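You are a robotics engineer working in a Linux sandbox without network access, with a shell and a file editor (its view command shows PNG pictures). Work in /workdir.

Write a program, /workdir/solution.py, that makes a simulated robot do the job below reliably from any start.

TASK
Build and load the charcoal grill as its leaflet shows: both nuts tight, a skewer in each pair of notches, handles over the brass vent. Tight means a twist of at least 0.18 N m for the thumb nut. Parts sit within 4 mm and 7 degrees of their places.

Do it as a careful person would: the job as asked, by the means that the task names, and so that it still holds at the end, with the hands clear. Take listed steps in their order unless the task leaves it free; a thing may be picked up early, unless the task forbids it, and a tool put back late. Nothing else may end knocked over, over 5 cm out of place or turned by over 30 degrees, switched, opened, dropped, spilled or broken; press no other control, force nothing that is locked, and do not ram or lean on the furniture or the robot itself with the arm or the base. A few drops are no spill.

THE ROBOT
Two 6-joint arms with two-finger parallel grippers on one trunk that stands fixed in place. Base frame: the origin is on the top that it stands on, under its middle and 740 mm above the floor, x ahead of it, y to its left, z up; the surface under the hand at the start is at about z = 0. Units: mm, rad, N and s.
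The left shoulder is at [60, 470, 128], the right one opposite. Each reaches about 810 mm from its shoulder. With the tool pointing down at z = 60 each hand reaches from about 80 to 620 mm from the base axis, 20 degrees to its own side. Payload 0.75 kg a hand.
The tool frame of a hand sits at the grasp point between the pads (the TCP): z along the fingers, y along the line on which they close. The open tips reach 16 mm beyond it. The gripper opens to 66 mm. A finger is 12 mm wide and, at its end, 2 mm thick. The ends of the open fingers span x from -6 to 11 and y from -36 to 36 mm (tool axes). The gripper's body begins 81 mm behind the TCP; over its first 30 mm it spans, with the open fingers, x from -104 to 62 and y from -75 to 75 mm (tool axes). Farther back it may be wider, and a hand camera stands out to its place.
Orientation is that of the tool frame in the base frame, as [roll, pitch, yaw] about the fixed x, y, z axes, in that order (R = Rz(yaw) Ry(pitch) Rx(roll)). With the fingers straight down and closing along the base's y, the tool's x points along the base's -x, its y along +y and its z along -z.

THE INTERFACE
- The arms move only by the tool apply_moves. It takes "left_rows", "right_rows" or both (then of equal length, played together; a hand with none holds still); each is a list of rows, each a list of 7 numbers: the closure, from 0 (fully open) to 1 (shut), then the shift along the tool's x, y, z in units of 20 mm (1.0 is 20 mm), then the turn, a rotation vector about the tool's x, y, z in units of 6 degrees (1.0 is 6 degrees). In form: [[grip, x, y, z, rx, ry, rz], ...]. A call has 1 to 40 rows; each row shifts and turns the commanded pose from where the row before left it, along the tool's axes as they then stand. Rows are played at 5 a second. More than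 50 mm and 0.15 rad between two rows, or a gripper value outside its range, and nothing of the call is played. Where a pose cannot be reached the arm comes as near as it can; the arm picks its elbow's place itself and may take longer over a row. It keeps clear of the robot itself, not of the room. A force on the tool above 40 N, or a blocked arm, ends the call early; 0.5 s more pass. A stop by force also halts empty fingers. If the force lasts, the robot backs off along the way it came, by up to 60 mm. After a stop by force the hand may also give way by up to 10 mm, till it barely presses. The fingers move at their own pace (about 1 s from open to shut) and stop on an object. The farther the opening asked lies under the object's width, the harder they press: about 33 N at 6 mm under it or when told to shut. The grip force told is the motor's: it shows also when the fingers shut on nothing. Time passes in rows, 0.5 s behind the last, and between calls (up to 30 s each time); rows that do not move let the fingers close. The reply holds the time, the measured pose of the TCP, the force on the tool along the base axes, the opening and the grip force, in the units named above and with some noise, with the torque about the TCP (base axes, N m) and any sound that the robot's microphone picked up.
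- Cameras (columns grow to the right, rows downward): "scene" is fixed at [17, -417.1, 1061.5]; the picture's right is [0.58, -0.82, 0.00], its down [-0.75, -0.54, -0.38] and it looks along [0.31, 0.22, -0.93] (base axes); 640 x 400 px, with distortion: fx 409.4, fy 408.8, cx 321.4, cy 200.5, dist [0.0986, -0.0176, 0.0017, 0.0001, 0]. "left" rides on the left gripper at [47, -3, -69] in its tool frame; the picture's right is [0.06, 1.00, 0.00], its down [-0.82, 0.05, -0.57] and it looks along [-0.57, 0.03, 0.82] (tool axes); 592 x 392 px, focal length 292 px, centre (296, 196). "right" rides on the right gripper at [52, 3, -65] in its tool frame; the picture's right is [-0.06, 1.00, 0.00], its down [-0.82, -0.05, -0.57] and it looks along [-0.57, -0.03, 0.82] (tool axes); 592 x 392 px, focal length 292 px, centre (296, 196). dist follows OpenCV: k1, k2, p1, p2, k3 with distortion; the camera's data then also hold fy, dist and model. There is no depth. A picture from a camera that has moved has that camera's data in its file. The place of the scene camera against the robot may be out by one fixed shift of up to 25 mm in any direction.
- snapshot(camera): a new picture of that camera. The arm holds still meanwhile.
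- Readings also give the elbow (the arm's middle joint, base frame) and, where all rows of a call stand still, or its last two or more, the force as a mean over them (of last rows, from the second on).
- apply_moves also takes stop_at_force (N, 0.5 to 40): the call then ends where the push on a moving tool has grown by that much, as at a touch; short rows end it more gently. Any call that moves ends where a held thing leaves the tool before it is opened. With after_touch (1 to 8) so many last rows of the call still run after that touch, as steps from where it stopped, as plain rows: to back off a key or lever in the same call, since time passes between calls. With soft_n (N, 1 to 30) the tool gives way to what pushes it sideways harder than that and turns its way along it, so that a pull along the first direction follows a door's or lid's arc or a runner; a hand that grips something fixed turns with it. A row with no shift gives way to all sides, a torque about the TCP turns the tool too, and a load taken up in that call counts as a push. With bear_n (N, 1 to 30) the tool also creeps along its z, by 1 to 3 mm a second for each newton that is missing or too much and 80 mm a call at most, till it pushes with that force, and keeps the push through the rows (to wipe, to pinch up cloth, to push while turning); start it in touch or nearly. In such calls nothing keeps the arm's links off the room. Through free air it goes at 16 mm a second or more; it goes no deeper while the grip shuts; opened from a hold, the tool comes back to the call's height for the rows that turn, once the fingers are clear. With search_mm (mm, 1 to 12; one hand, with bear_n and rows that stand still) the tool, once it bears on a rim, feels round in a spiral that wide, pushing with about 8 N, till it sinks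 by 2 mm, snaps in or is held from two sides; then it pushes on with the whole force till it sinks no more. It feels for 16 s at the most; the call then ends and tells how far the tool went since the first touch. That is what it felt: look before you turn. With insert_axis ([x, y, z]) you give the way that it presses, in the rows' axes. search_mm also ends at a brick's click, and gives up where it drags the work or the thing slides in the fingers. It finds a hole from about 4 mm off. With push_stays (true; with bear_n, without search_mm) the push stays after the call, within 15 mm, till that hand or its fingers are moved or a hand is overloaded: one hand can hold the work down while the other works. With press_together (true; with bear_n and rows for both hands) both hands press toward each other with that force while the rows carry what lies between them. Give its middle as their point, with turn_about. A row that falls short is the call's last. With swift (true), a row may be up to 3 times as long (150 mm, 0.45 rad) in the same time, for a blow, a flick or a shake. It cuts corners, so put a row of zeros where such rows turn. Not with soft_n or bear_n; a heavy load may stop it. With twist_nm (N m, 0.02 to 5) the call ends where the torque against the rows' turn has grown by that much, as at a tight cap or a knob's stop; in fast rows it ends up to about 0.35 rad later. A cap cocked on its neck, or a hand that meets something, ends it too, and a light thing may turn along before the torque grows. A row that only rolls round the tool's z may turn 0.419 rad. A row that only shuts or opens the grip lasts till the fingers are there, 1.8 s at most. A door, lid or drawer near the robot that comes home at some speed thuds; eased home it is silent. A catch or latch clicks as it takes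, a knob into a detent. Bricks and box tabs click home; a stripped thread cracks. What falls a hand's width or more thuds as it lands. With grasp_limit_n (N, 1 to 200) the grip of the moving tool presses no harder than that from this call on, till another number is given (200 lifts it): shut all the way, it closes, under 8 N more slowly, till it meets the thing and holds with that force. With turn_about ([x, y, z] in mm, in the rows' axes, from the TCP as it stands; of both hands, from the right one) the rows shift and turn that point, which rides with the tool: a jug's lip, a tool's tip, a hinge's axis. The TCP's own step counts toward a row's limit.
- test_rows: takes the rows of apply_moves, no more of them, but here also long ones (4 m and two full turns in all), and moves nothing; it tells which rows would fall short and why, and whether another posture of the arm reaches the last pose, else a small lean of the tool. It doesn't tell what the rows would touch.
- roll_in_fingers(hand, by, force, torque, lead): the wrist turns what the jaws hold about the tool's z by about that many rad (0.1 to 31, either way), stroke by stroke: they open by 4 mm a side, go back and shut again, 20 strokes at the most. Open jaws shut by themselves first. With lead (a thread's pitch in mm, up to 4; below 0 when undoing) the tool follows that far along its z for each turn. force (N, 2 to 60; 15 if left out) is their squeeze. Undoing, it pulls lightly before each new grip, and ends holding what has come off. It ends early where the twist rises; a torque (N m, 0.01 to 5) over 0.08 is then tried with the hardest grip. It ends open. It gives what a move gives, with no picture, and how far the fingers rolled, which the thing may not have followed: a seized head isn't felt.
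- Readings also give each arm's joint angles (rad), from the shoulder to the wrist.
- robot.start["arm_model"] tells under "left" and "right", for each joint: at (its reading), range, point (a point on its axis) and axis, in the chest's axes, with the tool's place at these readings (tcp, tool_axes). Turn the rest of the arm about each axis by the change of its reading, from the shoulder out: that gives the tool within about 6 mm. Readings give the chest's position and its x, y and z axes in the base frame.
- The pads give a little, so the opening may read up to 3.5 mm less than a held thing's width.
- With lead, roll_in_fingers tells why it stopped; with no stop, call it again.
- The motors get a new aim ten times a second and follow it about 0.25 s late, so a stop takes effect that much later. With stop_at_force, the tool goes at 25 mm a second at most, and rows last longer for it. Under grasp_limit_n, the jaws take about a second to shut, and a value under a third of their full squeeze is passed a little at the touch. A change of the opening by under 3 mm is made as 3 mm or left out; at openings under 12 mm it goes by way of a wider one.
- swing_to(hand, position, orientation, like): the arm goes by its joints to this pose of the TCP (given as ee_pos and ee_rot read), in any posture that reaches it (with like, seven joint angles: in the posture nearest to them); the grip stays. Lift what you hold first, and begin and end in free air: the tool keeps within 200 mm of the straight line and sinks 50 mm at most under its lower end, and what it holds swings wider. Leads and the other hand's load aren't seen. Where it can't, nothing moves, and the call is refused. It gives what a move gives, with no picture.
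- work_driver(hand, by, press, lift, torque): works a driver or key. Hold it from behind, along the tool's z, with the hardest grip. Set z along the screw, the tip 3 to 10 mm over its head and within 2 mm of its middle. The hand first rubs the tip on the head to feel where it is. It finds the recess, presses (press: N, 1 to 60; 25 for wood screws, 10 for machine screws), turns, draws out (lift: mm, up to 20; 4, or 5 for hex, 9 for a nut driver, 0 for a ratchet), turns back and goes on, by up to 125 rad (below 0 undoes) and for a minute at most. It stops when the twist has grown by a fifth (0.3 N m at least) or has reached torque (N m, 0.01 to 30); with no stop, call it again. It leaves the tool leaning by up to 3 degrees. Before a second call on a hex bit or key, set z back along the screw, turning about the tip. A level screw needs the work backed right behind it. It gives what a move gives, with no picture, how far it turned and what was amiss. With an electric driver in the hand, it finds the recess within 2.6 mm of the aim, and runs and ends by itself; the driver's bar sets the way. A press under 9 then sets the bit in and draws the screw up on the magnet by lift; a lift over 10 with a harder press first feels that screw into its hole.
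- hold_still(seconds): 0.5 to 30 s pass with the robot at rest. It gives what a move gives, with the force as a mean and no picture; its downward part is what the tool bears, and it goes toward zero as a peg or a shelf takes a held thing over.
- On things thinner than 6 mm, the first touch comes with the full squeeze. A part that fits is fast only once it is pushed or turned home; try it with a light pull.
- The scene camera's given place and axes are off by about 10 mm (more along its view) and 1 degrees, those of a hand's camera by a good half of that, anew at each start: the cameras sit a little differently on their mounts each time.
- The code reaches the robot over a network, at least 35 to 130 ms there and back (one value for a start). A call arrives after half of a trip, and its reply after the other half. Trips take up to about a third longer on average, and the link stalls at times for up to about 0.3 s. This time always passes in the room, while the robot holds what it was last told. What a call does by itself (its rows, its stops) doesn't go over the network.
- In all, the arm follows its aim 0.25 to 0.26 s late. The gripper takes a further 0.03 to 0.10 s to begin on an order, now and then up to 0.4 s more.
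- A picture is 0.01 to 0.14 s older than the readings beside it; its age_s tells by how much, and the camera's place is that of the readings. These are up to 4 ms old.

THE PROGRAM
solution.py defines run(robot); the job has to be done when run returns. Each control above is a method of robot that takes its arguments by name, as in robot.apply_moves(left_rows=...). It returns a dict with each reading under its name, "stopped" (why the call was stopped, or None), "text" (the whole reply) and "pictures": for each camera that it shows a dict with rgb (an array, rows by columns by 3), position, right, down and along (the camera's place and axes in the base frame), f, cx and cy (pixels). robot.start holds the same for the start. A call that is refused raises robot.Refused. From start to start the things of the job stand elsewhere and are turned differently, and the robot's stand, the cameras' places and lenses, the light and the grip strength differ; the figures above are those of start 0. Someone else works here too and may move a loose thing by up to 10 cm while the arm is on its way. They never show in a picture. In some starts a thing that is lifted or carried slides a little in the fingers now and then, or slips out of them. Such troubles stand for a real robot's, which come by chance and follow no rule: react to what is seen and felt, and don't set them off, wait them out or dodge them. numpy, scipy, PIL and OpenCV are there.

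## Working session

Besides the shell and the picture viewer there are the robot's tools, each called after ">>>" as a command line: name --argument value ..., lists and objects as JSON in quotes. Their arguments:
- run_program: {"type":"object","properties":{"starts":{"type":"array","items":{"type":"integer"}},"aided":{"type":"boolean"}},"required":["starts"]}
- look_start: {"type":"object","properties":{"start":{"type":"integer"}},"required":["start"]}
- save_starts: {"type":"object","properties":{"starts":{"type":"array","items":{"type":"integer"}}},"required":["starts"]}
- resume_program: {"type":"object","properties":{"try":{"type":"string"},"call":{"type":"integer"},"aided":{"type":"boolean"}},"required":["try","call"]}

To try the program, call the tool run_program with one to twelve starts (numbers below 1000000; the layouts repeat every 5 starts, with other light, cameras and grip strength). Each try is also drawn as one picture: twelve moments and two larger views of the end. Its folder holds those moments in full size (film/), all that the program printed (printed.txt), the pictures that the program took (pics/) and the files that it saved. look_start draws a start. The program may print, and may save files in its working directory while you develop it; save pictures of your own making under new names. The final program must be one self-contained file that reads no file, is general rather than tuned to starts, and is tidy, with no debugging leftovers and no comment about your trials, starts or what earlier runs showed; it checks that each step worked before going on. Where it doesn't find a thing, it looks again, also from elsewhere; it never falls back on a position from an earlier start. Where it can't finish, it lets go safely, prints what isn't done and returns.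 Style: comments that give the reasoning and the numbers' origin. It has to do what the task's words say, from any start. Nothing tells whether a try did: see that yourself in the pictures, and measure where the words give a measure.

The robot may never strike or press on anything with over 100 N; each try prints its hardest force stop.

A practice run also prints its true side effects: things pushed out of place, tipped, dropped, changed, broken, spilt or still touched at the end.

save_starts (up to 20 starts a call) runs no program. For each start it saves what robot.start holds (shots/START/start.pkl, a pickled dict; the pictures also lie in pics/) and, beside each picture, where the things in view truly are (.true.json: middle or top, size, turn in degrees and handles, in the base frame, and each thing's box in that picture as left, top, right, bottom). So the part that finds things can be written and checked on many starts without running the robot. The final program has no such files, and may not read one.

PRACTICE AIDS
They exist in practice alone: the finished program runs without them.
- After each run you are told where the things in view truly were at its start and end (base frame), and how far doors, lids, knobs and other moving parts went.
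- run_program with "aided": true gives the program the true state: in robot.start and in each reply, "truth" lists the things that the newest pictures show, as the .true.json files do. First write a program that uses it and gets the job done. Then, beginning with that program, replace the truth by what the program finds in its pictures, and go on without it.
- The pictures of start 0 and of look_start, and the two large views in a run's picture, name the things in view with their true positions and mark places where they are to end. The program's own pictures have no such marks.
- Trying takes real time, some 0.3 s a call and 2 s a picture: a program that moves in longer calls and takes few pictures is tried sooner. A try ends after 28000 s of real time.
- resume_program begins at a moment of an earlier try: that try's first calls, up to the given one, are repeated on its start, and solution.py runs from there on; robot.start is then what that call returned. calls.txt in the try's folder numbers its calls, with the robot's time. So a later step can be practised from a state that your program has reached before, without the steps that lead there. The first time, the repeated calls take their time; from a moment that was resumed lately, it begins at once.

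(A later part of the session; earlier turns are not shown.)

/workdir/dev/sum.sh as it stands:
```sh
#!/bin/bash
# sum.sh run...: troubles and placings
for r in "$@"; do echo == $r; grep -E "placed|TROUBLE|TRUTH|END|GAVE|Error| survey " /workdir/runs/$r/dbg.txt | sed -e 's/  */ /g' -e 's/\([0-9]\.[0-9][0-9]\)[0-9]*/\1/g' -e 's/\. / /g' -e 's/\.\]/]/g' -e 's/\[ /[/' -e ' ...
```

```bash
cd /workdir; cat src/70_bench.py
```

```text
# ---------------------------------------------------------------- both arms at the table

KIT = ["case", "grate"] + ["long brick", "skewer"] * 4 + ["log"] * 3 + ["short brick", "clamp", "nut", "rest"] * 2
TABLE = np.array([20, 820, -700, 480])  # the area within the arms' reach: x from, to, y from, to
CARRY_HEIGHT = 90  # hands and loads travel above the tallest loose part, a standing brick
EDGE_HELD = {"skewer": 0.1, "log": 0.04, "clamp": 0.04}  # held by edges, these may roll so far (rad)
PADS = (2, 0, 11)  # where the fingers hold a part, in the tool frame
ELBOW_ROOM = 112  # from shoulder to wall, what the right arm needs to reach all of the kit

Grip = collections.namedtuple("Grip", "awkwardness T opening")
FAIR = 3  # the greatest awkwardness of a grip that is fit to build with


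@functools.lru_cache(maxsize=None)
def grips(kind):
    """Tool poses in the part's frame with their openings, the least awkward first."""
    part, found = PARTS[kind], []
    for yaw, pitch, lean, slide, opening in itertools.product(
            part.turns, (0, 7, -7, 15, -15, 25, -25, 35, -35, 48, -48), range(-part.lean, part.lean + 1, 3),
            {part.slide * k / 2 for k in range(-2, 3)}, part.openings):
        T = (flat(*part.tips, yaw * DEG) @ shift(x=slide) @ DOWN
             @ turn(x=lean * DEG) @ turn(y=pitch * DEG) @ shift(-2, 0, -16))
        lowest = carry(T, np.vstack(finger_solids(opening)))[:, 2].min()
        # Only a skewer shows in the fingers how far a leaning grip has rolled it.
        makeshift = abs(slide) > 40 or (lean != 0 and kind != "skewer")
        found.append(Grip(abs(pitch) / 15 + abs(lean) / 9 + abs(slide) / 25 + FAIR * makeshift,
                          shift(z=max(0, 2 - lowest)) @ T, opening))
    return sorted(found, key=lambda grip: (grip.awkwardness, -grip.opening))


def squared(kind, grip, hold):
    """A part's pose in the tool frame once the fingers have centred it and squared it to their pads."""
    pads = shift(*carry(grip.T, PADS))
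    across = hold[:3, :3] @ unit(grip.T[:3, 1] * (1, 1, 0.5 * (kind in EDGE_HELD)))
    return shift(*(hold @ pads)[:3, 3] * (1, 0, 1)) @ turn(*np.cross(across, (0, 1, 0))) @ pose(R=hold[:3, :3]) @ inv(pads)


class Bench:
    """Knows what lies where, and moves the arms between those things."""

    def __init__(self, robot):
        self.right, self.left = Arm(robot, "right"), Arm(robot, "left")
        self.random = np.random.default_rng(0)
        self.loose, self.built = [], []
        self.own_body = [Body("mast", np.eye(4)), *[Body("arm stand", shift(60, y)) for y in (-470, 470)]]
        # Till the room has been measured, it is taken to be cramped.
        self.room = [Body("clutter", shift(z=130)), Body("wall", flat(590, 0)), Body("wall", flat(0, -555, 0, -np.pi / 2))]
        self.right.elbow_room = ELBOW_ROOM - 4

    @property
    def things(self):
        return self.built + self.loose

    @property
    def scene(self):
        return self.things + [b for b in self.room if b.kind == "leaflet"]

    @property
    def missing(self):
        return list((collections.Counter(KIT) - collections.Counter(b.kind for b in self.things)).elements())

    # ---- finding a way

    def clearance(self, T, opening, load=None, hold=None, load_counts=True):
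        """How far a hand at T, and the load that it holds, stay from everything else."""
        others = [b for b in self.things + self.room + self.own_body if b is not load]
        movers = [(hand_shape(round(opening)), T)] + ([(load.shape, T @ hold)] if load and load_counts else [])
        return min(gap(shape, at, body) for shape, at in movers for body in others)

    def lowest(self, arm, T):
        points = carry(T, hand_shape(round(arm.opening)).corners)
        if arm.held:
            points = np.vstack([points, carry(T @ arm.hold, arm.held.shape.corners)])
        return points[:, 2].min()

    def raised(self, arm, T, by):
        """The tool pose so far above T, leaning about the fingertips where the arm needs that."""
        radial = unit((T - arm.calibration.shoulder)[:2, 3])
        tips = shift(*carry(T, (0, 0, 16)))
        options = []
        for lean in np.array([0, -3, 3, -6, 6, -10, 10, -15, 15]) * DEG:
            options.append(shift(z=by) @ tips @ turn(-lean * radial[1], lean * radial[0]) @ inv(tips) @ T)
            if arm.reaches(options[-1]):
                return options[-1]
        return max(options, key=lambda P: arm.leeway(arm.joints_for(P)))

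    def detours(self, arm, goal, tries):
        """Yields postures to go by: the goal itself, then ever higher above both ends, then any nearby."""
        yield goal
        for by, q in itertools.product((25, 60, 110), (arm.q, goal)):
            yield arm.joints_for(self.raised(arm, arm.calibration.tool(q), by))
        for _ in range(tries):
            bend = self.random.normal((0, 0, -0.1, 0, 0, 0), (0.15, 0.25, 0.2, 0.15, 0.2, 0.5))
            bend[2] -= 1.3 * bend[1]  # the elbow opens as the shoulder goes forward, which keeps the height
            yield arm.q + (goal - arm.q) * np.clip(self.random.uniform(-0.3, 1.3), 0, 1) + bend

    def route(self, arm, goal, tries=800):
        """Postures that lead to the goal posture clear of everything, or None."""
        def room_at(q):
            T = arm.calibration.tool(q)
            return self.clearance(T, arm.opening, arm.held, arm.hold), self.lowest(arm, T), arm.leeway(q)

        def passable(a, b):
            way = np.linspace(b, a, int(np.abs((b - a) * (20, 20, 20, 10, 10, 5)).max()) + 2, endpoint=False)
            return all((room_at(q) >= needed).all() for q in way)

        needed = np.min([(15, CARRY_HEIGHT, 0), room_at(arm.q), room_at(goal)], axis=0) - 3
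        # Paths grow from both ends till one posture is reached from both.
        trees = [[arm.q]], [[goal]]
        for via in self.detours(arm, goal, tries):
            joined = []
            for tree in trees:
                nearest = sorted(tree, key=lambda path: norm((path[-1] - via)[:5]))[:4]
                for path in sorted(nearest, key=len):
                    if passable(path[-1], via):
                        tree.append(path + [via])
                        joined.append(path)
                        break
            if len(joined) == 2:
                return joined[0][1:] + [via] * (via is not goal) + joined[1][::-1]
        return None

    @staticmethod
    def rest_posture(arm):
        return arm.joints_for(shift(380, 380 * arm.outward, 220) @ DOWN)

    def go(self, arm, goal):
        postures = self.route(arm, goal)
        if postures is None:
            raise Trouble(f"the {arm.side} arm finds no free way")
        arm.swing(postures)

    def travel(self, arm, T):
        self.park(self.left if arm is self.right else self.right)
        self.go(arm, arm.joints_for(T))
        arm.reset_aim()

    def park(self, arm):
        if np.abs(arm.q - self.rest_posture(arm)).max() > 0.2:
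            self.go(arm, self.rest_posture(arm))

    # ---- looking

    def look_at(self, arm, point, side=None):
        """A picture of the point from some free viewpoint, toward `side` of it if given; or no picture."""
        self.park(self.left if arm is self.right else self.right)
        if arm.closure and not arm.held:
            arm.set_fingers(66)
        for _ in range(3000):
            yaw, pitch, roll, distance = self.random.uniform((-np.pi, -0.6, -0.3, 220), (np.pi, 0.5, 0.3, 340))
            eye = arm.calibration.mount[:3, 3] + distance * np.array([-0.3, 0, 0.95])
            T = flat(*point, yaw) @ turn(y=pitch) @ DOWN @ turn(x=roll) @ shift(*-eye)
            q = arm.joints_for(T)
            if (arm.leeway(q) > 0 and T[1, 3] < 340 and self.lowest(arm, T) > 140
                    and (side is None or unit(carry(T, arm.calibration.mount[:3, 3]) - point) @ side > 0.3)
                    and self.clearance(T, arm.opening, arm.held, arm.hold) > 12):
                postures = self.route(arm, q, 4)
                if postures:
                    arm.swing(postures)
                    return [arm.look()]
        return []

    def nearest_arm(self, point):
        return self.left if point[1] > 40 else self.right

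    def sweep(self, every=1):
        """Pictures of the whole table, each arm covering its side."""
        targets = ([(self.right, x, y) for y in (-480, -400, -280, -160, -60, 30) for x in (230, 340, 470)]
                   + [(self.left, x, y) for y in (270, 170, 70, -60) for x in (200, 350, 480)])
        return [view for arm, x, y in targets[self.random.integers(every)::every]
                for view in self.look_at(arm, (x, y, 20))]

    def survey(self):
        """Looks the table over from many postures, which also calibrates arms and cameras."""
        views, calibrations = self.sweep(), [self.right.calibration, self.left.calibration]
        calibrate_by_features(views, calibrations)
        table = Survey(views, [], TABLE)
        leaflet, walls = table.leaflet(), table.walls()
        self.room[1:] = leaflet + walls
        # The sill is judged only from the table's edge: keep 12 mm more from it, as far as the job allows.
        room = -carry(inv(walls[1].T) @ self.right.calibration.shoulder, self.right.calibration.errors[6:9])[0]
        self.right.elbow_room = np.clip(ELBOW_ROOM, room - 12, room)
        for more in (True, True, False):
            self.adopt(views, discover(views, self.loose + leaflet + walls + self.own_body, self.missing, TABLE))
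            if not (self.missing and more):
                break
            views += self.sweep(2)
        for _ in range(2):
            fit(views, self.scene, {b: ROUGHLY if b.kind == "skewer" else RESTING for b in self.loose},
                calibrations=calibrations)
        self.room = leaflet + walls
        dbg('survey', len(views), 'elbow room', self.right.elbow_room, self.missing, [(b.kind, b.T[:3, 3].round(), round(yaw_of(b.T) / DEG), round(float(support(views, self.scene, b)[0]), 2) if b in self.loose else 0) for b in self.loose + self.room])
        return views

    def adopt(self, views, found):
        """Adds parts that have been found to the loose ones."""
        self.loose += found
        for body in found:
            body.T = flat(*body.T[:2, 3], body.T[2, 3] * (body.kind == "skewer"), yaw_of(body.T))
            if body.kind == "clamp":
                # Its outline is the same both ways round; the dark hole tells them apart.
                here, opposite = (colours(views, self.scene, body, [(0, y, 15)]) for y in (-15.5, 15.5))
                if len(here) and len(opposite) and here.mean() > opposite.mean():
                    body.T = body.T @ turn(z=np.pi)
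            dbg('found', body.kind, body.T[:3, 3], yaw_of(body.T) / DEG) if len(found) < 5 else 0

    def gone(self, views, body):
        """Whether the views show plainly that a part no longer lies where it is believed to."""
        views = [v for v in views if norm((v.T - body.T)[:2, 3]) < 220]
        others = [b for b in self.scene if b is not body]
        share, count = support(views, others, body)
        return count > 60 and share < 0.3 and refit(views, others, Body(body.kind, body.T), RESTING / 10) < 0.6

    def search(self, kind, near=None):
        """Looks for a part, round the point where it was last and then all over, and for whatever else has moved."""
        views = []
        for radius in (None, None) if near is None else (60, 150, None):
            if radius:
                for angle in self.random.uniform(0, 2) + np.arange(4) * np.pi / 2:
                    point = np.clip(near + radius * turn(z=angle)[:3, 0], (140, -500, 20), (520, 330, 20))
                    views += self.look_at(self.nearest_arm(near), point)
                area = np.repeat(near[:2], 2) + (radius + 100 + SHAPES[kind].radius) * np.array([-1, 1, -1, 1])
            else:
                views, area = views + self.sweep(2), TABLE
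            self.loose = [b for b in self.loose if not self.gone(views, b)]
            dbg('searching', self.missing, near)
            self.adopt(views, discover(views, self.things + self.room + self.own_body, self.missing, area))
            dbgv(views[-4:], self.things, 'search')
            if kind not in self.missing:
                return

    def lose(self, body):
        self.loose.remove(body)
        self.search(body.kind, body.T[:3, 3])

    def check(self, arm, body):
        """Measures a part anew from where the hand is, and makes sure that nothing near it has been moved."""
        views, before = [arm.look()], body.T
        if refit(views, self.scene, body, RESTING, beside(before, 6)) < 0.5:
            body.T, moved = before, [body]
        else:
            moved = [b for b in self.loose if self.gone(views, b)]
        dbg(' check', body.kind, between(before, body.T), [(b.kind, *np.round(support(views, self.scene, b), 2).tolist()) for b in self.loose if norm((b.T - body.T)[:3, 3]) < 150])
        dbgv(views[0], self.things, 'check')
        if moved:
            self.lose(moved[0])
            raise Trouble(f"a {moved[0].kind} was not where it had been")

    def lift_clear(self, arm):
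        """Raises the hand and its load straight up to where they may travel."""
        T = arm.tool
        above = {by: self.raised(arm, T, by) for by in range(max(0, int(CARRY_HEIGHT - self.lowest(arm, T))), 140, 5)}
        by = max((by for by in above if arm.reaches(above[by], -2)), default=0,
                 key=lambda by: min(12, self.clearance(above[by], arm.opening, arm.held, arm.hold)))
        if by or not arm.reaches(T, -4):
            arm.glide(self.raised(arm, T, by / 2), self.raised(arm, T, by), pace=15)

    # ---- taking and putting down

    def fits(self, arm, body, at, grip, opening, margin):
        """Whether the hand can come down on, and rise from, the part if that lies `at`."""
        T, rise = at @ grip, max(CARRY_HEIGHT - at[2, 3], 35)
        poses = itertools.chain([T, shift(z=10) @ T], (self.raised(arm, T, by) for by in (rise / 2, rise)))
        return all(arm.reaches(P) and self.clearance(P, opening, body, load_counts=False) > margin for P in poses)

    def ways_to_take(self, arm, body, at, options, margins=(4, 1.5)):
        """Yields those of the grips that the arm has on the part: fair ones first, and roomy ones."""
        for makeshift, margin, grip in itertools.product((False, True), margins, options):
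            if makeshift == (grip.awkwardness > FAIR) and self.fits(arm, body, at, grip.T, grip.opening, margin):
                yield grip

    def take(self, arm, body, grip):
        """Picks the part up, looking at it twice more on the way down."""
        part = PARTS[body.kind]
        dbg(' grip', arm.side, grip.opening, (np.arcsin(grip.T[2, :2]) / DEG).round(), carry(grip.T, (2, 0, 16)).round())
        T = body.T @ grip.T
        self.travel(arm, self.raised(arm, T, max(35, CARRY_HEIGHT + 10 - carry(T, (0, 0, 16))[2])))
        arm.set_fingers(grip.opening, part.squeeze)
        self.check(arm, body)
        arm.settle(shift(z=body.shape.high[2] - part.tips[2] + 4) @ body.T @ grip.T, 1.5)
        self.check(arm, body)
        arm.settle(body.T @ grip.T, 1.0)
        arm.set_fingers(0, part.squeeze)
        dbg(' gripped', body.kind, arm.opening)
        if not -5 < arm.opening - part.width < 3.5:
            arm.set_fingers(grip.opening)
            raise Trouble(f"the fingers missed the {body.kind}")
        arm.held, arm.origin = body, body.T
        arm.hold = squared(body.kind, grip, inv(arm.tool) @ body.T)
        self.lift_clear(arm)
        self.measure_hold(arm)

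    def measure_hold(self, arm):
        """Looks whether the part has sunk or swivelled between the pads; returns the picture."""
        view, body = arm.look(), arm.held
        seen = Body(body.kind, body.T, shift(*carry(inv(arm.hold), PADS)))
        others = [b for b in self.scene if b is not body]
        # Steps are written along the pads, across them and upward, and sorted into the part's axes.
        order = [0, 1, 2, 3, 4, 5] if abs(arm.hold[1, 1]) > 0.7 else [1, 0, 2, 4, 3, 5]
        spread = np.array([0.15, 0.7, 3, EDGE_HELD.get(body.kind, 0.015), 0.06, 0.015])[order]
        guesses = [seen.moved(np.array([0, 0, -sunk, 0, swivel, 0])[order])
                   for sunk, swivel in ((5, 0), (0, 0), (10, 0), (0, 0.15), (0, -0.15))]
        unmoved = refit([view], others, seen, np.r_[0.2, 0.2, 0.15, FIXED[3:]], [], [COARSE_TO_FINE])
        seen.T = guesses[0]
        moved = refit([view], others, seen, spread, guesses[1:])
        dbg(' hold', body.kind, between(body.T, seen.T) * [1, 1, 1, 57, 57, 57] * (moved > max(unmoved + 0.2, 0.4)), round(float(unmoved), 2), round(float(moved), 2), arm.opening)
        # From so near the camera errs by more than the grip did, so a change has to fit far better.
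        if moved > max(unmoved + 0.2, 0.4):
            body.T, arm.hold = seen.T, inv(arm.tool) @ seen.T
        dbgv(view, self.things, 'hold')
        if max(moved, unmoved) < 0.4:
            raise Trouble(f"the {body.kind} does not lie right in the fingers")
        return view

    @staticmethod
    def lower(arm, goal, press):
        """Lowers the held part onto its goal; returns how far above the goal it has stopped."""
        left = arm.held.T[2, 3] - goal[2, 3]
        while True:
            aim = max(left - 12, -press)
            arm.glide(shift(z=aim) @ goal @ inv(arm.hold), pace=5)
            before, left = left, arm.held.T[2, 3] - goal[2, 3]
            if aim == -press or left > before - 6:
                return left

    def let_go(self, arm, opening):
        arm.set_fingers(opening, PARTS[arm.held.kind].squeeze)
        arm.held = None
        self.lift_clear(arm)

    def free_spots(self, body):
        """Yields poses for the part on the open table between the arms, the handiest first."""
        points = sorted(itertools.product(range(120, 400, 20), range(-60, 141, 20)),
                        key=lambda p: np.hypot(p[0] - 60, 470 + abs(p[1])) + 0.5 * max(0, 200 - p[0]))
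        for (x, y), yaw, flip in itertools.product(points, (0, 30, -30, 60, -60, 90), (0, 1)):
            spot = flat(x, y, 0, yaw * DEG + np.pi * (flip + (body.T[0, 0] < 0)))
            if all(gap(body.shape, spot, b) > 20 for b in self.scene + self.own_body if b is not body):
                yield spot

    def relocate(self, body, wanted):
        """Brings the part to where the right hand has a wanted grip on it; False if neither arm can."""
        ways = sorted(((arm, grip) for arm in (self.left, self.right)
                       for grip in itertools.islice(self.ways_to_take(arm, body, body.T, grips(body.kind)), 3)),
                      key=lambda way: way[1].awkwardness)
        for allowance, (arm, grip) in itertools.product((0.5, FAIR), ways):
            options = [g for g in wanted if g.awkwardness <= wanted[0].awkwardness + allowance]
            carrying = inv(squared(body.kind, grip, inv(grip.T)))
            for spot in itertools.islice(self.free_spots(body), 300):
                if (self.fits(arm, body, spot, carrying, PARTS[body.kind].width + 10, 8)
                        and next(self.ways_to_take(self.right, body, spot, options, [8]), None)):
                    self.take(arm, body, grip)
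                    self.put_down(arm, spot)
                    return True
        return False

    def put_aside(self, arm):
        """Lays the held part on a free spot, or back where it came from."""
        body, grip = arm.held, inv(arm.hold)
        spots = [] if body.kind == "skewer" else self.free_spots(body)  # food goes back on its tray
        self.put_down(arm, next((s for s in spots if self.fits(arm, body, s, grip, arm.opening + 10, 8)), arm.origin))

    def put_down(self, arm, spot):
        body = arm.held
        dbg(' spot', spot[:2, 3], round(yaw_of(spot) / DEG))
        self.travel(arm, self.raised(arm, spot @ inv(arm.hold), CARRY_HEIGHT))
        with contextlib.suppress(Trouble):  # it has to go down however it lies
            self.measure_hold(arm)
        T = spot @ inv(arm.hold)
        arm.glide(self.raised(arm, T, CARRY_HEIGHT / 2), shift(z=6) @ T, pace=15, learn=True)
        self.lower(arm, spot, 2)
        self.let_go(arm, PARTS[body.kind].width + 10)
        body.T = flat(*body.T[:2, 3], spot[2, 3], yaw_of(body.T))
```

```bash
cd /workdir; cat src/80_job.py
```

```text
# ---------------------------------------------------------------- the job

# The leaflet's steps: each part and its place in the case's frame, whose -y side has the vent.
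STEPS = ([("long brick", flat(54.3 * a, 53.3 * b, FLOOR)) for b in (1, -1) for a in (1, -1)]
         + [("short brick", flat(98 * a, 0, FLOOR, np.pi / 2)) for a in (1, -1)]
         + [("grate", flat(0, 0, HEARTH))]
         + [("log", flat(x, 0, HEARTH + 8, np.pi / 2)) for x in (55, -55, 0)]
         + [("clamp", flat((STUD_X - 15.5) * a, 0, CLAMP_TOP - 15, a * np.pi / 2)) for a in (1, -1)]
         + [("nut", flat(STUD_X * a, 0, CLAMP_TOP + THREAD)) for a in (1, -1)]
         + [("rest", flat(0, PIN_Y * b, CLAMP_TOP)) for b in (1, -1)]
         + [("skewer", flat(x, 0, CLAMP_TOP + 3, np.pi / 2)) for x in NOTCHES])

# How a part goes in: the turns in which it looks alike, the height over its seat from which it
# is led with care, the height down to which it feels its way, how far the aim goes on past the
# seat, how far above the seat the part may stop, and the opening that lets it go.
Fitting = collections.namedtuple("Fitting", "turns entry feel_to press slack opening")
FITTINGS = {
    "long brick": Fitting((0, 180), HEARTH + 4 - FLOOR, None, 1.5, 4, 28),
    "short brick": Fitting((0, 180), HEARTH + 4 - FLOOR, None, 1.5, 4, 28),
    "grate": Fitting((0, 180), 54, None, 1.5, 4, 48),
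    "log": Fitting((0, 180), 46, None, -7, 14, 35),  # let go early: fingers on its ribs would drag the grate
    "clamp": Fitting((0,), 13.5, 5, 1.5, 4, 65),  # it meets its stud 12.7 mm above its seat
    "nut": Fitting(range(0, 360, 30), 4, None, 1.5, 2, 36),
    "rest": Fitting((0, 180), 13, 5, 1.5, 4, 24),  # it meets the clamps' pins 12 mm above its seat
    "skewer": Fitting((0,), 9, None, -0.5, 4, 18),  # pressed down, it would see-saw on the near rest
}

# Rests lie on the clamps' pins and skewers in the rests' notches: those points, in their own parts' frames.
BEARINGS = {"rest": ("clamp", [(x, 15.5, 15) for x in (-PIN_Y, PIN_Y)]),
            "skewer": ("rest", [(x, 0, 12) for x in NOTCHES])}

# Where a part is tried when it catches: a sunflower spiral with about 1.2 mm between neighbours,
# since a clamp has 1 mm of play on its stud.
TRIALS = [(0, 0)] + [0.65 * np.sqrt(k + 1) * turn(z=2.4 * k)[:2, 0] for k in range(1, 20)]

Track = collections.namedtuple("Track", "over near lead_in seat finish")


def rolled(T, degrees):
    """A skewer's pose, turned about its rod."""
    return T @ shift(z=ROD) @ turn(x=degrees * DEG) @ shift(z=-ROD)


def tracks(kind, place):
    """For each way round that the part may lie, its poses on the way in, in the case's frame."""
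    a, b = np.sign(place[:2, 3])
    seats, found = [place @ turn(z=angle * DEG) for angle in FITTINGS[kind].turns], []
    if kind == "skewer":
        # Its rod has 16 flats. Let go on the edge between two, it would start rolling.
        seats = [rolled(place, 10), rolled(place, -10)]
    for seat in seats:
        entry = shift(z=FITTINGS[kind].entry) @ seat
        near, rise, lead_in = shift(z=10) @ entry, shift(z=17), [shift(z=2.5) @ entry]
        if kind == "long brick":
            # It comes down over the hearth and goes sideways to the wall. Two in a row have
            # only 3 mm of play, so it bears lightly on the case's end all the way.
            near, rise = shift(-4 * a, -22 * b) @ entry, shift(z=60)
            lead_in = [shift(2.5 * a, y * b) @ entry for y in (-22, -8, 1)]
            seat = shift(x=1.5 * a) @ seat
        elif kind == "short brick":
            # It comes down askew; turning square then pushes the long bricks out to the walls.
            near, rise = shift(x=-40 * a) @ entry @ turn(z=40 * DEG), shift(z=60)
            lead_in = [shift(x=-40 * a) @ entry, entry]
        elif kind == "clamp":
            rise = shift(-45 * a, 0, 19)  # from there the camera sees the stud beside it
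        elif kind == "skewer":
            lead_in = [shift(z=6) @ seat, shift(z=0.5) @ seat]
        # A nut is turned by a sixth of a turn, bearing down, so that it bites before it is let go.
        finish = [seat @ flat(0, 0, -2.5, -by) for by in np.linspace(0.1, 1, 7) if kind == "nut"]
        found.append(Track(rise @ near, near, lead_in, seat, finish))
    return found


class Job(Bench):
    """Builds and loads the grill."""

    def __init__(self, robot):
        super().__init__(robot)
        self.case = None
        self.placed = None  # the part that is in its place but not yet found good

    def begin(self):
        """Finds the kit and takes the case as the frame of the work, with the brass vent on its -y side."""
        views = self.survey()
        if "case" in self.missing:
            raise Trouble("the case was not found")
        case = next(b for b in self.loose if b.kind == "case")
        plate = np.array([(x, -66.5, z) for x in range(-36, 37, 6) for z in (26, 47)])
        for tried in range(8):
            if tried > 1:  # the survey showed it on neither side
                views = views + self.look_at(self.right, carry(case.T, plate.mean(0)), -case.T[:3, 1])
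            dbg(' vent', tried, tints(colours(views, self.scene, case, plate))["brass"].sum())
            if tints(colours(views, self.scene, case, plate))["brass"].sum() > 8:
                self.case = case
                self.loose.remove(case)
                self.built.append(case)
                return
            case.T = case.T @ turn(z=np.pi)
        raise Trouble("the vent was not seen")

    def grill(self):
        """Case, bricks and clamps as one body, and the rest of the scene."""
        firm = [b for b in self.built if b.kind in ("case", "long brick", "short brick", "clamp")]
        grill = Body("case", self.case.T)
        grill.shape = Shape([carry(inv(grill.T) @ b.T, solid) for b in firm for solid in b.shape.solids], 4)
        return grill, [b for b in self.scene if b not in firm]

    def grill_has_moved(self, view, place):
        grill, others = self.grill()
        share = refit([view], others, grill, RESTING)
        dbg(' sight', between(self.case.T @ place, grill.T @ place) * [1, 1, 1, 57, 57, 57], support([view], others, grill))
        return (len(view.visible(grill, others)) > 40
                and (share < 0.45 or norm(((grill.T - self.case.T) @ place)[:2, 3]) > 2.5))

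    def look_at_grill(self):
        return [view for side in (1, -1)
                for view in self.look_at(self.right, carry(self.case.T, (0, 0, 80)), side * self.case.T[:3, 0])]

    def locate_grill(self, views):
        """Measures the grill anew from two sides: it stands loose and may have been nudged or moved."""
        grill, others = self.grill()
        guesses = []
        for _ in range(3):
            views, grill.T = views + self.look_at_grill(), self.case.T
            share = refit(views, others, grill, RESTING, guesses)
            dbg(' grill', between(self.case.T, grill.T) * [1, 1, 1, 57, 57, 57], share)
            if share > 0.5:
                change = between(self.case.T, grill.T)
                if norm(change[:2]) + STUD_X * abs(change[5]) < 1.5:
                    change *= 0.4  # so small a change is mostly noise
                move = self.case.T @ step(change) @ inv(self.case.T)
                for body in self.built + [self.placed] * bool(self.placed):
                    body.T = move @ body.T
                return views
            area = np.repeat(self.case.T[:2, 3], 2) + (-270, 270, -270, 270)
            guesses = [T @ turn(z=np.pi * (T[:3, 0] @ self.case.T[:3, 0] < 0))
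                       for _, T in Survey(views, [], area).candidates("case", grill.shape, np.eye(4), 4)]
        raise Trouble("the grill is not to be seen")

    def room_to_build(self, body, track, grip):
        """The right arm's least leeway on the track with this grip; far below 0 if the hand would touch something."""
        arm, fitting = self.right, FITTINGS[body.kind]
        poses = [track.near, *track.lead_in, shift(z=max(0, -fitting.press)) @ track.seat]
        leeway = min(arm.leeway(arm.joints_for(self.case.T @ T @ grip)) for T in poses + track.finish[::3])
        free = leeway > -8 and self.fits(arm, body, self.case.T @ poses[-1], grip, fitting.opening - 4, -1)
        return leeway if free else leeway - 100

    def grips_for(self, body, place):
        """The best grips with which the right hand can build the part in."""
        found, ways_in = [], tracks(body.kind, place)
        for grip in grips(body.kind):
            if grip.awkwardness > min([FAIR] + [best.awkwardness + 1.7 for best in found[:1]]):
                break
            if any(self.room_to_build(body, track, grip.T) > 2 for track in ways_in):
                found.append(grip)
        return found

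    def fetch(self, kind, place):
        """Gets a part of this kind into the right hand, if need be by way of a better spot."""
        if kind in self.missing:
            self.search(kind)
        # One that lies amiss on the grill has to be put right; else the nearest to the right arm is best.
        parts = sorted((b for b in self.loose if b.kind == kind), key=lambda b: norm(b.T[:2, 3] - (60, -300)))
        parts = [b for b in parts if b.T[2, 3] > FLOOR - 4] or parts
        for body in parts:
            wanted = self.grips_for(body, place)
            for _ in range(3):
                grip = next(self.ways_to_take(self.right, body, body.T, wanted), None)
                if grip:
                    return self.take(self.right, body, grip)
                if not self.relocate(body, wanted):
                    break
        # It may have come to lie against a neighbour, which then has to make room. Food stays on its tray.
        gaps = {b: min((gap(part.shape, part.T, b) for part in parts), default=30)
                for b in self.loose if b.kind not in (kind, "skewer")}
        if any(self.relocate(b, grips(b.kind)[:12]) for b in sorted(gaps, key=gaps.get) if gaps[b] < 30):
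            raise Trouble(f"the {kind} was hemmed in")
        raise Trouble(f"no hand gets a grip on the {kind}")

    def lined_up(self, place, bearer, points):
        """The place, moved onto the line through the two bearings that belong to it."""
        near, far = sorted((min(carry(inv(self.case.T @ place) @ b.T, points), key=lambda p: abs(p[1]))
                            for b in self.built if b.kind == bearer), key=lambda p: p[0])
        dbg(' pins', near, far)
        return place @ flat(*(near + far)[:2] * (0.25, 0.5), 0, np.arctan2(*(far - near)[1::-1]))

    def put_in(self, place):
        """Leads the part in the right hand into its place and lets go."""
        arm, body = self.right, self.right.held
        fitting, correction = FITTINGS[body.kind], np.eye(4)

        def tool_for(T):
            return self.case.T @ correction @ T @ inv(arm.hold)

        track = max(tracks(body.kind, place), key=lambda t: (min(8, self.room_to_build(body, t, inv(arm.hold))),
                                                             -abs(arm.joints_for(tool_for(t.seat))[5])))
        self.travel(arm, self.raised(arm, tool_for(track.over), 0))
        if self.grill_has_moved(self.measure_hold(arm), place):
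            self.locate_grill([])
            self.travel(arm, self.raised(arm, tool_for(track.over), 0))
        if body.kind == "clamp":
            # Seen from nearly the same posture, the stud shares the arm's remaining error.
            case = Body("case", self.case.T)
            fit([arm.look()], [b for b in self.scene if b is not self.case], {case: np.r_[2, 2, FIXED[2:]]}, slack=FIXED)
            correction = inv(self.case.T) @ case.T
            dbg(' stud', correction[:3, 3] @ place[:3, :3])
        arm.glide(tool_for(track.near), learn=True)
        view = self.measure_hold(arm)
        if body.kind == "skewer":
            # The rests have lengthwise play, so they are measured in the same picture as the skewer.
            fit([view], self.scene, {b: np.r_[2, FIXED[1:]] for b in self.built if b.kind == "rest"}, slack=FIXED)
            dbgv(view, self.things, 'rests')
        if body.kind in BEARINGS:
            correction = self.lined_up(place, *BEARINGS[body.kind]) @ inv(place)
        for T in track.lead_in:
            if "brick" not in body.kind:
                arm.settle(tool_for(T))
            elif arm.glide(tool_for(T), pace=6) > 8:
                raise Trouble(f"the {body.kind} meets something on its way in")
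        goal = self.case.T @ correction @ track.seat
        dbg(' led in', between(goal, body.T))
        self.lower_into(arm, goal, fitting)
        self.placed = body
        if track.finish:
            arm.glide(*map(tool_for, track.finish))
        self.let_go(arm, fitting.opening)
        body.T = goal

    def lower_into(self, arm, goal, fitting):
        """Lowers the held part into its seat; where it catches, lifts it and tries a little aside."""
        above = fitting.entry
        for x, y in TRIALS:
            spot = goal @ shift(x, y)
            if x or y:
                free = shift(z=min(above + 1, fitting.entry) + 2.5) @ spot @ inv(arm.hold)
                arm.glide(shift(z=6) @ arm.tool, shift(z=10) @ free)
                arm.settle(free)
            if fitting.feel_to is None or arm.feel_down(arm.held.T[2, 3] - goal[2, 3] - fitting.feel_to):
                self.lower(arm, spot, fitting.press)
            above = arm.held.T[2, 3] - goal[2, 3]
            dbg(' lowered', round(x, 1), round(y, 1), above, between(goal, arm.held.T), arm.opening)
            if above < fitting.slack:
                # The hand is down, but the part may have stayed behind, sliding in the fingers.
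                self.measure_hold(arm)
                off = between(goal, arm.held.T)
                if off[2] < max(fitting.slack, 4) and norm(off[3:5]) < 8 * DEG:
                    return
        raise Trouble(f"the {arm.held.kind} does not go in")

    def misfit(self, body, place):
        """How far a part has come to rest off its place, in multiples of the 4 mm and 7 degrees allowed."""
        views, spread = [self.right.look()], np.repeat((3, 0.1), 3)
        for _ in range(2):
            views = self.locate_grill(views)
            goal = min((self.case.T @ place @ turn(z=t * DEG) for t in FITTINGS[body.kind].turns),
                       key=lambda T: norm(between(T, body.T)[3:]))
            middle = shift(*body.shape.centre)
            guesses = [rolled(goal, a) for a in (34, -34, 56, -56, 79, -79)] if body.kind == "skewer" else beside(goal, 6)
            share = refit(views, self.scene, body, spread, guesses)
            off = between(goal @ middle, body.T @ middle)
            dbg(' placed', body.kind, off * [1, 1, 1, 57, 57, 57], share)
            dbgv(views[-3:], self.things, 'placed')
            if body.kind in ("skewer", "log"):
                off[3] = 0
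            if body.kind == "long brick":
                off[0] *= 2  # it has to leave room for its neighbour
            misfit = max(norm(off[:3]) / 4, norm(off[3:]) / (7 * DEG)) if share > 0.5 else np.inf
            if misfit < 0.8:
                break
        return misfit, goal

    def install(self, kind, place):
        """Does one step of the leaflet and checks it."""
        if not self.placed:
            self.fetch(kind, place)
            self.put_in(place)
        body = self.placed
        if kind == "nut":
            misfit, goal = 0 if self.tighten(self.right, body) else np.inf, body.T
        else:
            misfit, goal = self.misfit(body, place)
        self.placed = None
        if misfit == np.inf:
            self.lose(body)
        if misfit > 2 or misfit > 1 and any(self.ways_to_take(self.right, body, body.T, self.grips_for(body, place))):
            raise Trouble(f"the {kind} does not sit in its place")
        if misfit > 1:
            print(f"A {kind} sits a little off its place, where the fingers can't get at it.")
        body.T = goal
        self.loose.remove(body)
        self.built.append(body)

    def tighten(self, arm, nut):
        """Screws a started nut down till it lies on its clamp and has twice borne the full twist.

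        Returns False if the nut is not on its stud.
        """
        borne, spread = 0, np.array([2, 2, 3, 1e-3, 1e-3, 1e-3])
        for _ in range(12):
            views = [arm.look()]
            if refit(views, self.scene, nut, spread) < 0.5:
                nut.T = self.case.T @ shift(np.sign((inv(self.case.T) @ nut.T)[0, 3]) * STUD_X, 0, nut.T[2, 3])
                views = self.locate_grill(views)
                if refit(views, self.scene, nut, spread) < 0.5:
                    return False
            height = nut.T[2, 3] - CLAMP_TOP
            dbg(' nut', (inv(self.case.T) @ nut.T)[:3, 3], height, borne, support(views, self.scene, nut))
            dbgv(views[0], self.things, 'nut')
            if borne > 1 and height < THREAD / 2:
                # The nut drags its clamp round by a few degrees, and with it the pins for the rests.
                clamp = min((b for b in self.built if b.kind == "clamp"), key=lambda b: norm((b.T - nut.T)[:3, 3]))
                before = clamp.T
                refit(self.locate_grill(views), self.scene, clamp, RESTING / 10)
                dbg(' clamp', between(before, clamp.T) * [1, 1, 1, 57, 57, 57])
                return True
            # The wrist's axis goes through the nut, as upright as the elbow's room allows.
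            upright = shift(*nut.T[:3, 3] + (0, 0, 2)) @ DOWN @ shift(z=-16)
            T = self.raised(arm, upright @ turn(z=-arm.joints_for(upright)[5]), 0)
            arm.set_fingers(40)
            self.travel(arm, self.raised(arm, T, 20))
            arm.settle(T)
            if borne or self.run_down(arm, nut):
                arm.spin(-1)
                borne = borne + 1 if arm.twist() else 0
            arm.glide(self.raised(arm, arm.tool @ turn(z=-arm.q[5] / 2), 25))
        raise Trouble("a nut does not get tight")

    @staticmethod
    def run_down(arm, nut):
        """Turns the nut by up to three full strokes of the wrist; True if it begins to resist."""
        start = arm.tool
        for _ in range(3):
            arm.spin(-2.7)
            arm.set_fingers(0)
            resists = arm.spin(2.7, PITCH, twist_nm=0.12)
            dbg('  stroke', arm.q[5], arm.opening, (arm.tool - nut.T)[:3, 3], bool(resists))
            nut.T = shift(z=-PITCH * (arm.q[5] + 2.7) / (2 * np.pi)) @ nut.T
            arm.set_fingers(40)
            # A hand that has crept off the stud's axis would drag the loose case along.
            if resists or norm((arm.tool - start)[:2, 3]) > 2:
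                break
        return bool(resists)

    # ---- coping with trouble

    def recover(self):
        """Gets both hands empty and clear, and finds again what has fallen."""
        for arm in (self.right, self.left):
            arm.wait(1)
            body = arm.held
            if body and not arm.lost_hold and body is not self.placed:
                self.lift_clear(arm)
                self.put_aside(arm)
                continue
            arm.held = None
            arm.set_fingers(min(arm.opening + 12, 66) if arm.closure == 1 else arm.opening)
            self.lift_clear(arm)
            if body and body is not self.placed:
                self.lose(body)

    def attempt(self, action, *arguments):
        """Tries an action till it works, recovering after each trouble; False if it never does."""
        for tried in range(8):
            try:
                if tried:
                    self.recover()
                action(*arguments)
                return True
            except (Trouble, self.right.robot.Refused) as trouble:
                dbg('TROUBLE', trouble, self)
                print(f"Trouble: {trouble}.")
        return False

    def withdraw(self):
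        self.recover()
        self.park(self.right)
        self.park(self.left)


def run(robot):
    job, steps = Job(robot), list(STEPS)
    if job.attempt(job.begin):
        while steps and job.attempt(job.install, *steps[0]):
            steps.pop(0)
    job.attempt(job.withdraw)
    print("Not done: " + ", ".join(kind for kind, _ in steps) if steps else "The grill is built and loaded.")
```

```bash
cd /workdir; ls runs | tail -14; cat dev/devrun.py dev/build.py dev/log.sh; dev/sum.sh $(ls runs | grep ^051) | cut -c1-120
```

```text
049_start44
050_start44
051_start39
051_start45
051_start46
051_start47
051_start48
051_start49
051_start50
051_start51
051_start52
051_start53
051_start54
051_start59
"""Development harness: logs, draws and saves the state before each step."""
import sys; sys.path.insert(0,'/workdir/dev')
from h import *
import traceback,copy
import patch
class Tap:
    def __init__(s,robot): s.r=robot;s.start=robot.start;s.Refused=robot.Refused;s.n=0;s.t=0;s.seen=set();s.last=None;s.job=None;s.truth=[];s.told=[]
    def watch(s,o):
        s.truth=[t for t in o.get('truth') or [] if t['name'] in NAMES]
        pickle.dump((s.n,o.get('truth')),open('truth.pkl','ab'))
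        if s.job is None or not s.job.built: return
        for t in s.truth:
            c=np.array(t['centre']);k=NAMES[t['name']]
            d=min([norm(carry(b.T,b.shape.centre)-c) for b in s.job.things if b.kind==k],default=999)
            if d>9 and all(norm(c-p)>4 for p in s.told): s.told.append(c);sol.dbg('TRUTH differs',k,c,'yaw',t['yaw'],'tilt',t.get('tilt'),round(d))
    def __getattr__(s,n):
        f=getattr(s.r,n)
        def g(**kw):
            s.n+=1;o=f(**kw);s.t=o.get('time_s',s.t);s.last=o if n!='snapshot' else s.last
            ex=[l for l in o['text'].split('\n') if not l.startswith(('left','right','chest','time')) and n!='snapshot' and not(l in s.seen and 'so far' in l)]
            s.seen|=set(ex)
            if ex: sol.dbg('!!',n,ex)
            if n=='snapshot' and 'truth' in o: s.watch(o)
            return o
        return g
def setup(robot):
    np.set_printoptions(precision=1,legacy='1.25')
    robot=Tap(robot);f=open('dbg.txt','w');os.makedirs('v',exist_ok=True)
    def dbg(*a):
        if str(a[0])=='LAG': pickle.dump(a[1:],open('lag.pkl','ab'))
        else: print(f'{robot.n}',*a,file=f,flush=True)
    sol.dbg=dbg
    def dbgv(vs,things,tag0):
      for k,v in enumerate(vs if isinstance(vs,list) else [vs]):
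        tag=tag0+(str(k) if isinstance(vs,list) else '')
        cv2.imwrite(f'v/{robot.n:04d}_{tag}.jpg',draw(v,things,1.25)[...,::-1],[cv2.IMWRITE_JPEG_QUALITY,80])
        pickle.dump(dict(T=v.T,q=v.q,err=v.calibration.errors,B=[(b.kind,b.T) for b in things],n=robot.n),open(f'v/{robot.n:04d}_{tag}.pkl','wb'))
    sol.dbgv=dbgv
    return robot
def dump(job,robot,k):
    for a in (job.left,job.right): a.robot=None
    pickle.dump((job,k,robot.n),open(f'state{k}.pkl','wb'))
    for a in (job.left,job.right): a.robot=robot
def restore(robot):
    run,k=open('/workdir/dev/resume.txt').read().split()
    job,k,robot.n=pickle.load(open(f'/workdir/runs/{run}/state{k}.pkl','rb'))
    for a in (job.left,job.right): a.robot=robot
    for a in (job.left,job.right): a.__dict__.setdefault('at_ease',False)
    job.__dict__.setdefault('placed',None)
    for b in job.things+job.room+job.own_body: b.shape=SHAPES[b.kind];b.pivot=np.eye(4)
    return job,int(str(k).split('_')[0])
def run(robot):
    robot=setup(robot);t0=time.time();cur=[0];log=sol.dbg
    def dbg(*a):
        if str(a[0])=='TROUBLE':
            log(*a[:2]);robot.snapshot(camera='scene');dump(a[2],robot,f'{cur[0]}_{robot.n}')
        else: log(*a)
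    sol.dbg=dbg
    try:
        if hasattr(patch,'fresh'): return patch.fresh(Job(robot),robot)
        if robot.start.get('time_s',1)>0:
            job,k0=restore(robot);robot.job=job
            if hasattr(patch,'main'): return patch.main(job,robot)
            if '_' in open('/workdir/dev/resume.txt').read().split()[1]: job.attempt(job.recover)
        else: job=Job(robot);k0=0;assert job.attempt(job.begin)
        robot.job=job
        for k,(kind,place) in list(enumerate(STEPS))[k0:getattr(patch,'LAST',20)]:
            cur[0]=k;dump(job,robot,k);sol.dbg('== STEP',k,kind,'t',robot.t,'real',round(time.time()-t0),'cpu',round(time.process_time()))
            if not job.attempt(job.install,kind,place): sol.dbg('GAVE UP',k);break
        job.attempt(job.withdraw);robot.snapshot(camera='scene');dump(job,robot,20);sol.dbg('== END t',robot.t,'real',round(time.time()-t0))
    except Exception: sol.dbg(traceback.format_exc())
import glob,os,re
def build(out='/workdir/dev/sol.py'):
    s=''.join(open(f).read() for f in sorted(glob.glob('/workdir/src/[0-9]*.py')))
    if out.endswith('sol.py'): s+='\n\ndef dbg(*a): print(*a)\ndef dbgv(*a): pass\n'
    else: s=re.sub(r'^ *dbgv?\(.*\n','',s,flags=re.M)
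    if not os.path.exists(out) or open(out).read()!=s: open(out,'w').write(s)
if __name__=='__main__':
    import sys; build(*sys.argv[1:])
#!/bin/bash
# usage: log.sh run [from] [to]  (no glide lines)
grep -v -e glide -e '^  *[~^]' -e '^    [a-z]' /workdir/runs/$1/dbg.txt | awk -v a=${2:-0} -v b=${3:-99999} '($1+0>=a && $1+0<=b) || $1+0==0' | sed -e 's/  */ /g' -e 's/\([0-9]\.[0-9][0-9]\)[0-9]*/\1/g' | cut -c1-${W:-200}
== 051_start39
66 survey 30 elbow room 112.0 []
419 placed log [2.2 -0.3 -0.4 4.1 0.2 -0.2] 0.87
483 placed log [0.1 -0.5 -1.2 6 0.2 0.2] 0.84
529 TROUBLE the grill is not to be seen
784 TROUBLE a nut was not where it had been
933 placed rest [0.8 1.9 0.2 -0.1 -0.1 -0 ] 0.73
996 placed skewer [-0.8 -0.6 -0.4 8.6 -0.3 0.2] 0.79
1023 placed skewer [-1.7 -0.1 0.4 9.6 0.4 -0.5] 0.80
1052 placed skewer [-1.1 1 -0.5 -10 -0.1 0.1] 0.79
1079 placed skewer [-1.1 1.3 -0.4 -11.6 -0.1 -0.5] 0.84
1085 == END t 2307.3 real 3270
== 051_start45
130 survey 60 elbow room 112.0 ['long brick', 'long brick', 'short brick']
133 TRUTH differs long brick [273 31 39] yaw 4.0 tilt 0 144
133 TRUTH differs long brick [275 89 39] yaw -18.0 tilt 0 138
133 TRUTH differs short brick [211 144 39] yaw 6.0 tilt 0 162
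178 TROUBLE a long brick was not where it had been
292 TROUBLE a long brick slipped out of the fingers
293 TRUTH differs long brick [155 1 39] yaw 2.0 tilt 0 46
562 TROUBLE a log slipped out of the fingers
563 TRUTH differs log [504 -229 13] yaw 178.0 tilt 120 140
659 placed log [-1 0.7 -1.5 -4.2 -0.1 -0.3] 0.88
730 TRUTH differs clamp [425 244 104] yaw -118.0 tilt 0 10
872 TROUBLE a nut slipped out of the fingers
989 TROUBLE a rest slipped out of the fingers
990 TRUTH differs rest [349 -200 7] yaw -86.0 tilt 90 89
1209 TROUBLE no hand gets a grip on the rest
1279 TROUBLE no hand gets a grip on the rest
1350 TROUBLE no hand gets a grip on the rest
1420 TROUBLE no hand gets a grip on the rest
1491 TROUBLE no hand gets a grip on the rest
1563 TROUBLE no hand gets a grip on the rest
1634 TROUBLE no hand gets a grip on the rest
1705 TROUBLE no hand gets a grip on the rest
1706 GAVE UP 15
1712 == END t 3789.8 real 4410
== 051_start46
65 survey 30 elbow room 113.64 []
367 TROUBLE a log slipped out of the fingers
368 TRUTH differs log [496 -250 13] yaw 16.0 tilt 60 78
488 TRUTH differs clamp [98 279 14] yaw -66.0 tilt 0 77
496 TROUBLE a clamp was not where it had been
900 placed skewer [-2 -0.3 -0.7 11.2 -0.1 -0.2] 0.83
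927 placed skewer [-1.1 0.2 -0.5 9.1 -0 -0.2] 0.86
956 placed skewer [-0.9 0.9 -0.6 -9.7 0.1 0 ] 0.88
986 placed skewer [-1.7 0.7 -0.2 -11.4 0 -0 ] 0.88
992 == END t 2040.7 real 2970
== 051_start47
65 survey 30 elbow room 123.30 []
128 TROUBLE a long brick slipped out of the fingers
129 TRUTH differs long brick [188 46 9] yaw 37.0 tilt 90 129
271 TRUTH differs long brick [184 -1 57] yaw 30.0 tilt 0 18
320 TROUBLE a long brick was not where it had been
444 TROUBLE a long brick was not where it had been
528 TRUTH differs long brick [91 -42 39] yaw 26.0 tilt 0 131
537 TRUTH differs long brick [66 -57 39] yaw 26.0 tilt 0 119
537 TRUTH differs long brick [177 -4 57] yaw 29.0 tilt 0 18
588 TROUBLE a long brick was not where it had been
766 TROUBLE a long brick was not where it had been
824 TROUBLE a long brick was not where it had been
947 TROUBLE a long brick was not where it had been
1016 TROUBLE no hand gets a grip on the long brick
1086 TROUBLE no hand gets a grip on the long brick
1155 TROUBLE no hand gets a grip on the long brick
1225 TROUBLE no hand gets a grip on the long brick
1295 TROUBLE no hand gets a grip on the long brick
1296 GAVE UP 2
1302 == END t 3093.5 real 3253
== 051_start48
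65 survey 30 elbow room 114.28 []
74 TRUTH differs clamp [457 278 14] yaw -108.0 tilt 0 10
95 TRUTH differs long brick [326 -170 55] yaw -71.0 tilt 0 9
100 placed long brick [3.1 0.6 -2.2 0.3 -0.1 0.8] 0.97
104 placed long brick [3.2 0.7 -1.5 -0.1 0 0.6] 0.88
104 TROUBLE the long brick does not sit in its place
571 TRUTH differs clamp [457 278 103] yaw -108.0 tilt 0 9
614 placed clamp [-2.3 -1 -0.1 -0.4 -0.1 -0.2] 0.87
887 placed skewer [-1.4 -1.6 -1 9 -0.2 0.4] 0.85
914 placed skewer [-1.8 -1.5 -0.5 9.4 0.1 0.6] 0.75
944 placed skewer [-0.7 -1.6 -0.5 -9.1 0.1 0.9] 0.87
972 placed skewer [-1.6 -0.6 -0.8 -10.4 -0.3 -0.2] 0.80
978 == END t 2079.3 real 2912
== 051_start49
97 survey 45 elbow room 112.0 []
461 placed log [-0.3 -0.3 0 6.7 0.1 -0.3] 0.84
844 placed rest [2 0.7 0.1 -0.1 0.2 -0.3] 0.78
906 placed skewer [-1.9 -1.4 0.2 11.9 -0.1 1.4] 0.79
935 placed skewer [-1.7 -0.8 -0.3 10.2 0 1.2] 0.85
962 placed skewer [-1.1 -1.1 -0.4 -10 -0 1.4] 0.81
991 placed skewer [-1 -1.1 -0.2 -10.8 -0.1 2.2] 0.88
997 == END t 2195.6 real 3118
== 051_start50
65 survey 30 elbow room 118.59 []
401 placed log [3 -0.5 -0.5 -4.9 -0 0.1] 0.88
872 placed skewer [-0.2 -0 -0.5 12.4 0.2 0.6] 0.82
900 placed skewer [-0.5 -0.6 -0.4 8.8 0 0.6] 0.84
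927 placed skewer [0.3 -0.1 0.3 -10.2 -0.2 0.5] 0.82
957 placed skewer [-1.5 -0.1 -0.2 -12.3 0.1 0.5] 0.87
963 == END t 2029.7 real 2976
== 051_start51
65 survey 30 elbow room 115.54 []
70 TRUTH differs grate [527 -399 9] yaw -82.0 tilt 0 10
450 placed log [0.3 0.4 -0.5 4.6 1.2 0.1] 0.77
860 placed skewer [-0.1 -0.6 -1.2 11 -0.2 0.5] 0.90
888 placed skewer [-2.8 -0.4 -0.7 10.1 0.1 0 ] 0.92
915 placed skewer [-0.2 -0.2 -0.8 -10.9 -0.1 0.2] 0.86
945 placed skewer [-2 0.2 -0.9 -9.4 0.1 0 ] 0.92
951 == END t 1979.2 real 2837
== 051_start52
65 survey 30 elbow room 123.39 []
236 TROUBLE the long brick meets something on its way in
382 TRUTH differs grate [535 -511 9] yaw -86.0 tilt 0 86
399 TROUBLE a grate was not where it had been
486 placed log [-1.3 -0.2 -0.3 -5.6 -0.9 -0 ] 0.87
583 TROUBLE a clamp slipped out of the fingers
584 TRUTH differs clamp [218 -93 95] yaw 27.0 tilt 0 53
729 TRUTH differs clamp [197 -96 68] yaw 63.0 tilt 60 134
882 TROUBLE the clamp does not go in
888 TRUTH differs clamp [169 -84 57] yaw 49.0 tilt 46 111
1118 TROUBLE the clamp does not go in
1362 TROUBLE the clamp does not go in
1596 TROUBLE the clamp does not go in
1691 TROUBLE the clamp does not lie right in the fingers
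1705 TRUTH differs clamp [168 -95 57] yaw 52.0 tilt 46 125
1925 TROUBLE the clamp does not go in
2172 TROUBLE the clamp does not go in
2173 GAVE UP 10
2186 == END t 4195.4 real 5065
== 051_start53
65 survey 30 elbow room 144.39 []
70 TRUTH differs clamp [457 278 14] yaw -108.0 tilt 0 9
234 TROUBLE the long brick meets something on its way in
438 placed log [3.7 0.4 -1.4 1.9 -0.3 -0.1] 0.88
441 TROUBLE the right arm was stopped in row 3 (right hand): the arm was blocked (upper arm on something outside); the c
454 placed log [3.6 -0.1 -1.3 4.7 -0.1 -0.1] 0.87
458 placed log [3.7 0.8 -2.8 9.7 -0.2 -0.1] 0.88
489 placed log [0.4 -0.8 -1.1 -5.4 0 0.3] 0.88
587 TRUTH differs clamp [458 278 104] yaw -108.0 tilt 0 10
639 TROUBLE a nut slipped out of the fingers
943 placed skewer [-1.5 -0.5 -0.6 11.6 -0.3 -0.4] 0.88
971 placed skewer [-1.2 -0.5 0.6 9.6 0.6 -0.2] 0.82
998 placed skewer [-1.8 -0.7 -0 -9.5 0 -0.4] 0.88
1026 placed skewer [-0.6 -1.2 -0.3 -11.7 0.3 -0.7] 0.73
1032 == END t 2083.2 real 2952
== 051_start54
97 survey 45 elbow room 112.0 []
444 placed log [2 -0.4 -1 0.3 0.3 -0.2] 0.85
473 placed log [0 -0.7 0.5 6.2 0.3 0.3] 0.70
937 placed skewer [-1.2 -0.5 -0.4 10.6 -0.1 -0.2] 0.78
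965 placed skewer [-1.6 0.5 -0.2 9.6 0.1 0.3] 0.81
994 placed skewer [-0.8 -1.1 -0.7 -10.9 0 0.2] 0.84
1022 placed skewer [-2 0 -0.6 -10.8 0.2 0.4] 0.80
1028 == END t 2180.3 real 3086
== 051_start59
97 survey 45 elbow room 112.0 []
493 placed log [-0.3 -1.9 -1.8 4.6 -0.1 -0.2] 0.85
916 placed rest [-0.6 1.1 0.1 5.1 -0.1 -0.5] 0.84
945 placed skewer [-0.3 0.1 -0.2 9.4 0.2 -0.2] 0.78
975 placed skewer [-1.8 0.2 -0.1 9.5 -0.1 0.4] 0.82
1006 placed skewer [-1.3 -1.5 -0.1 -12.8 -0 0.7] 0.86
1034 placed skewer [-2.5 0.6 0.1 95.4 0.7 0.6] 0.88
1040 == END t 2296.2 real 3177
```

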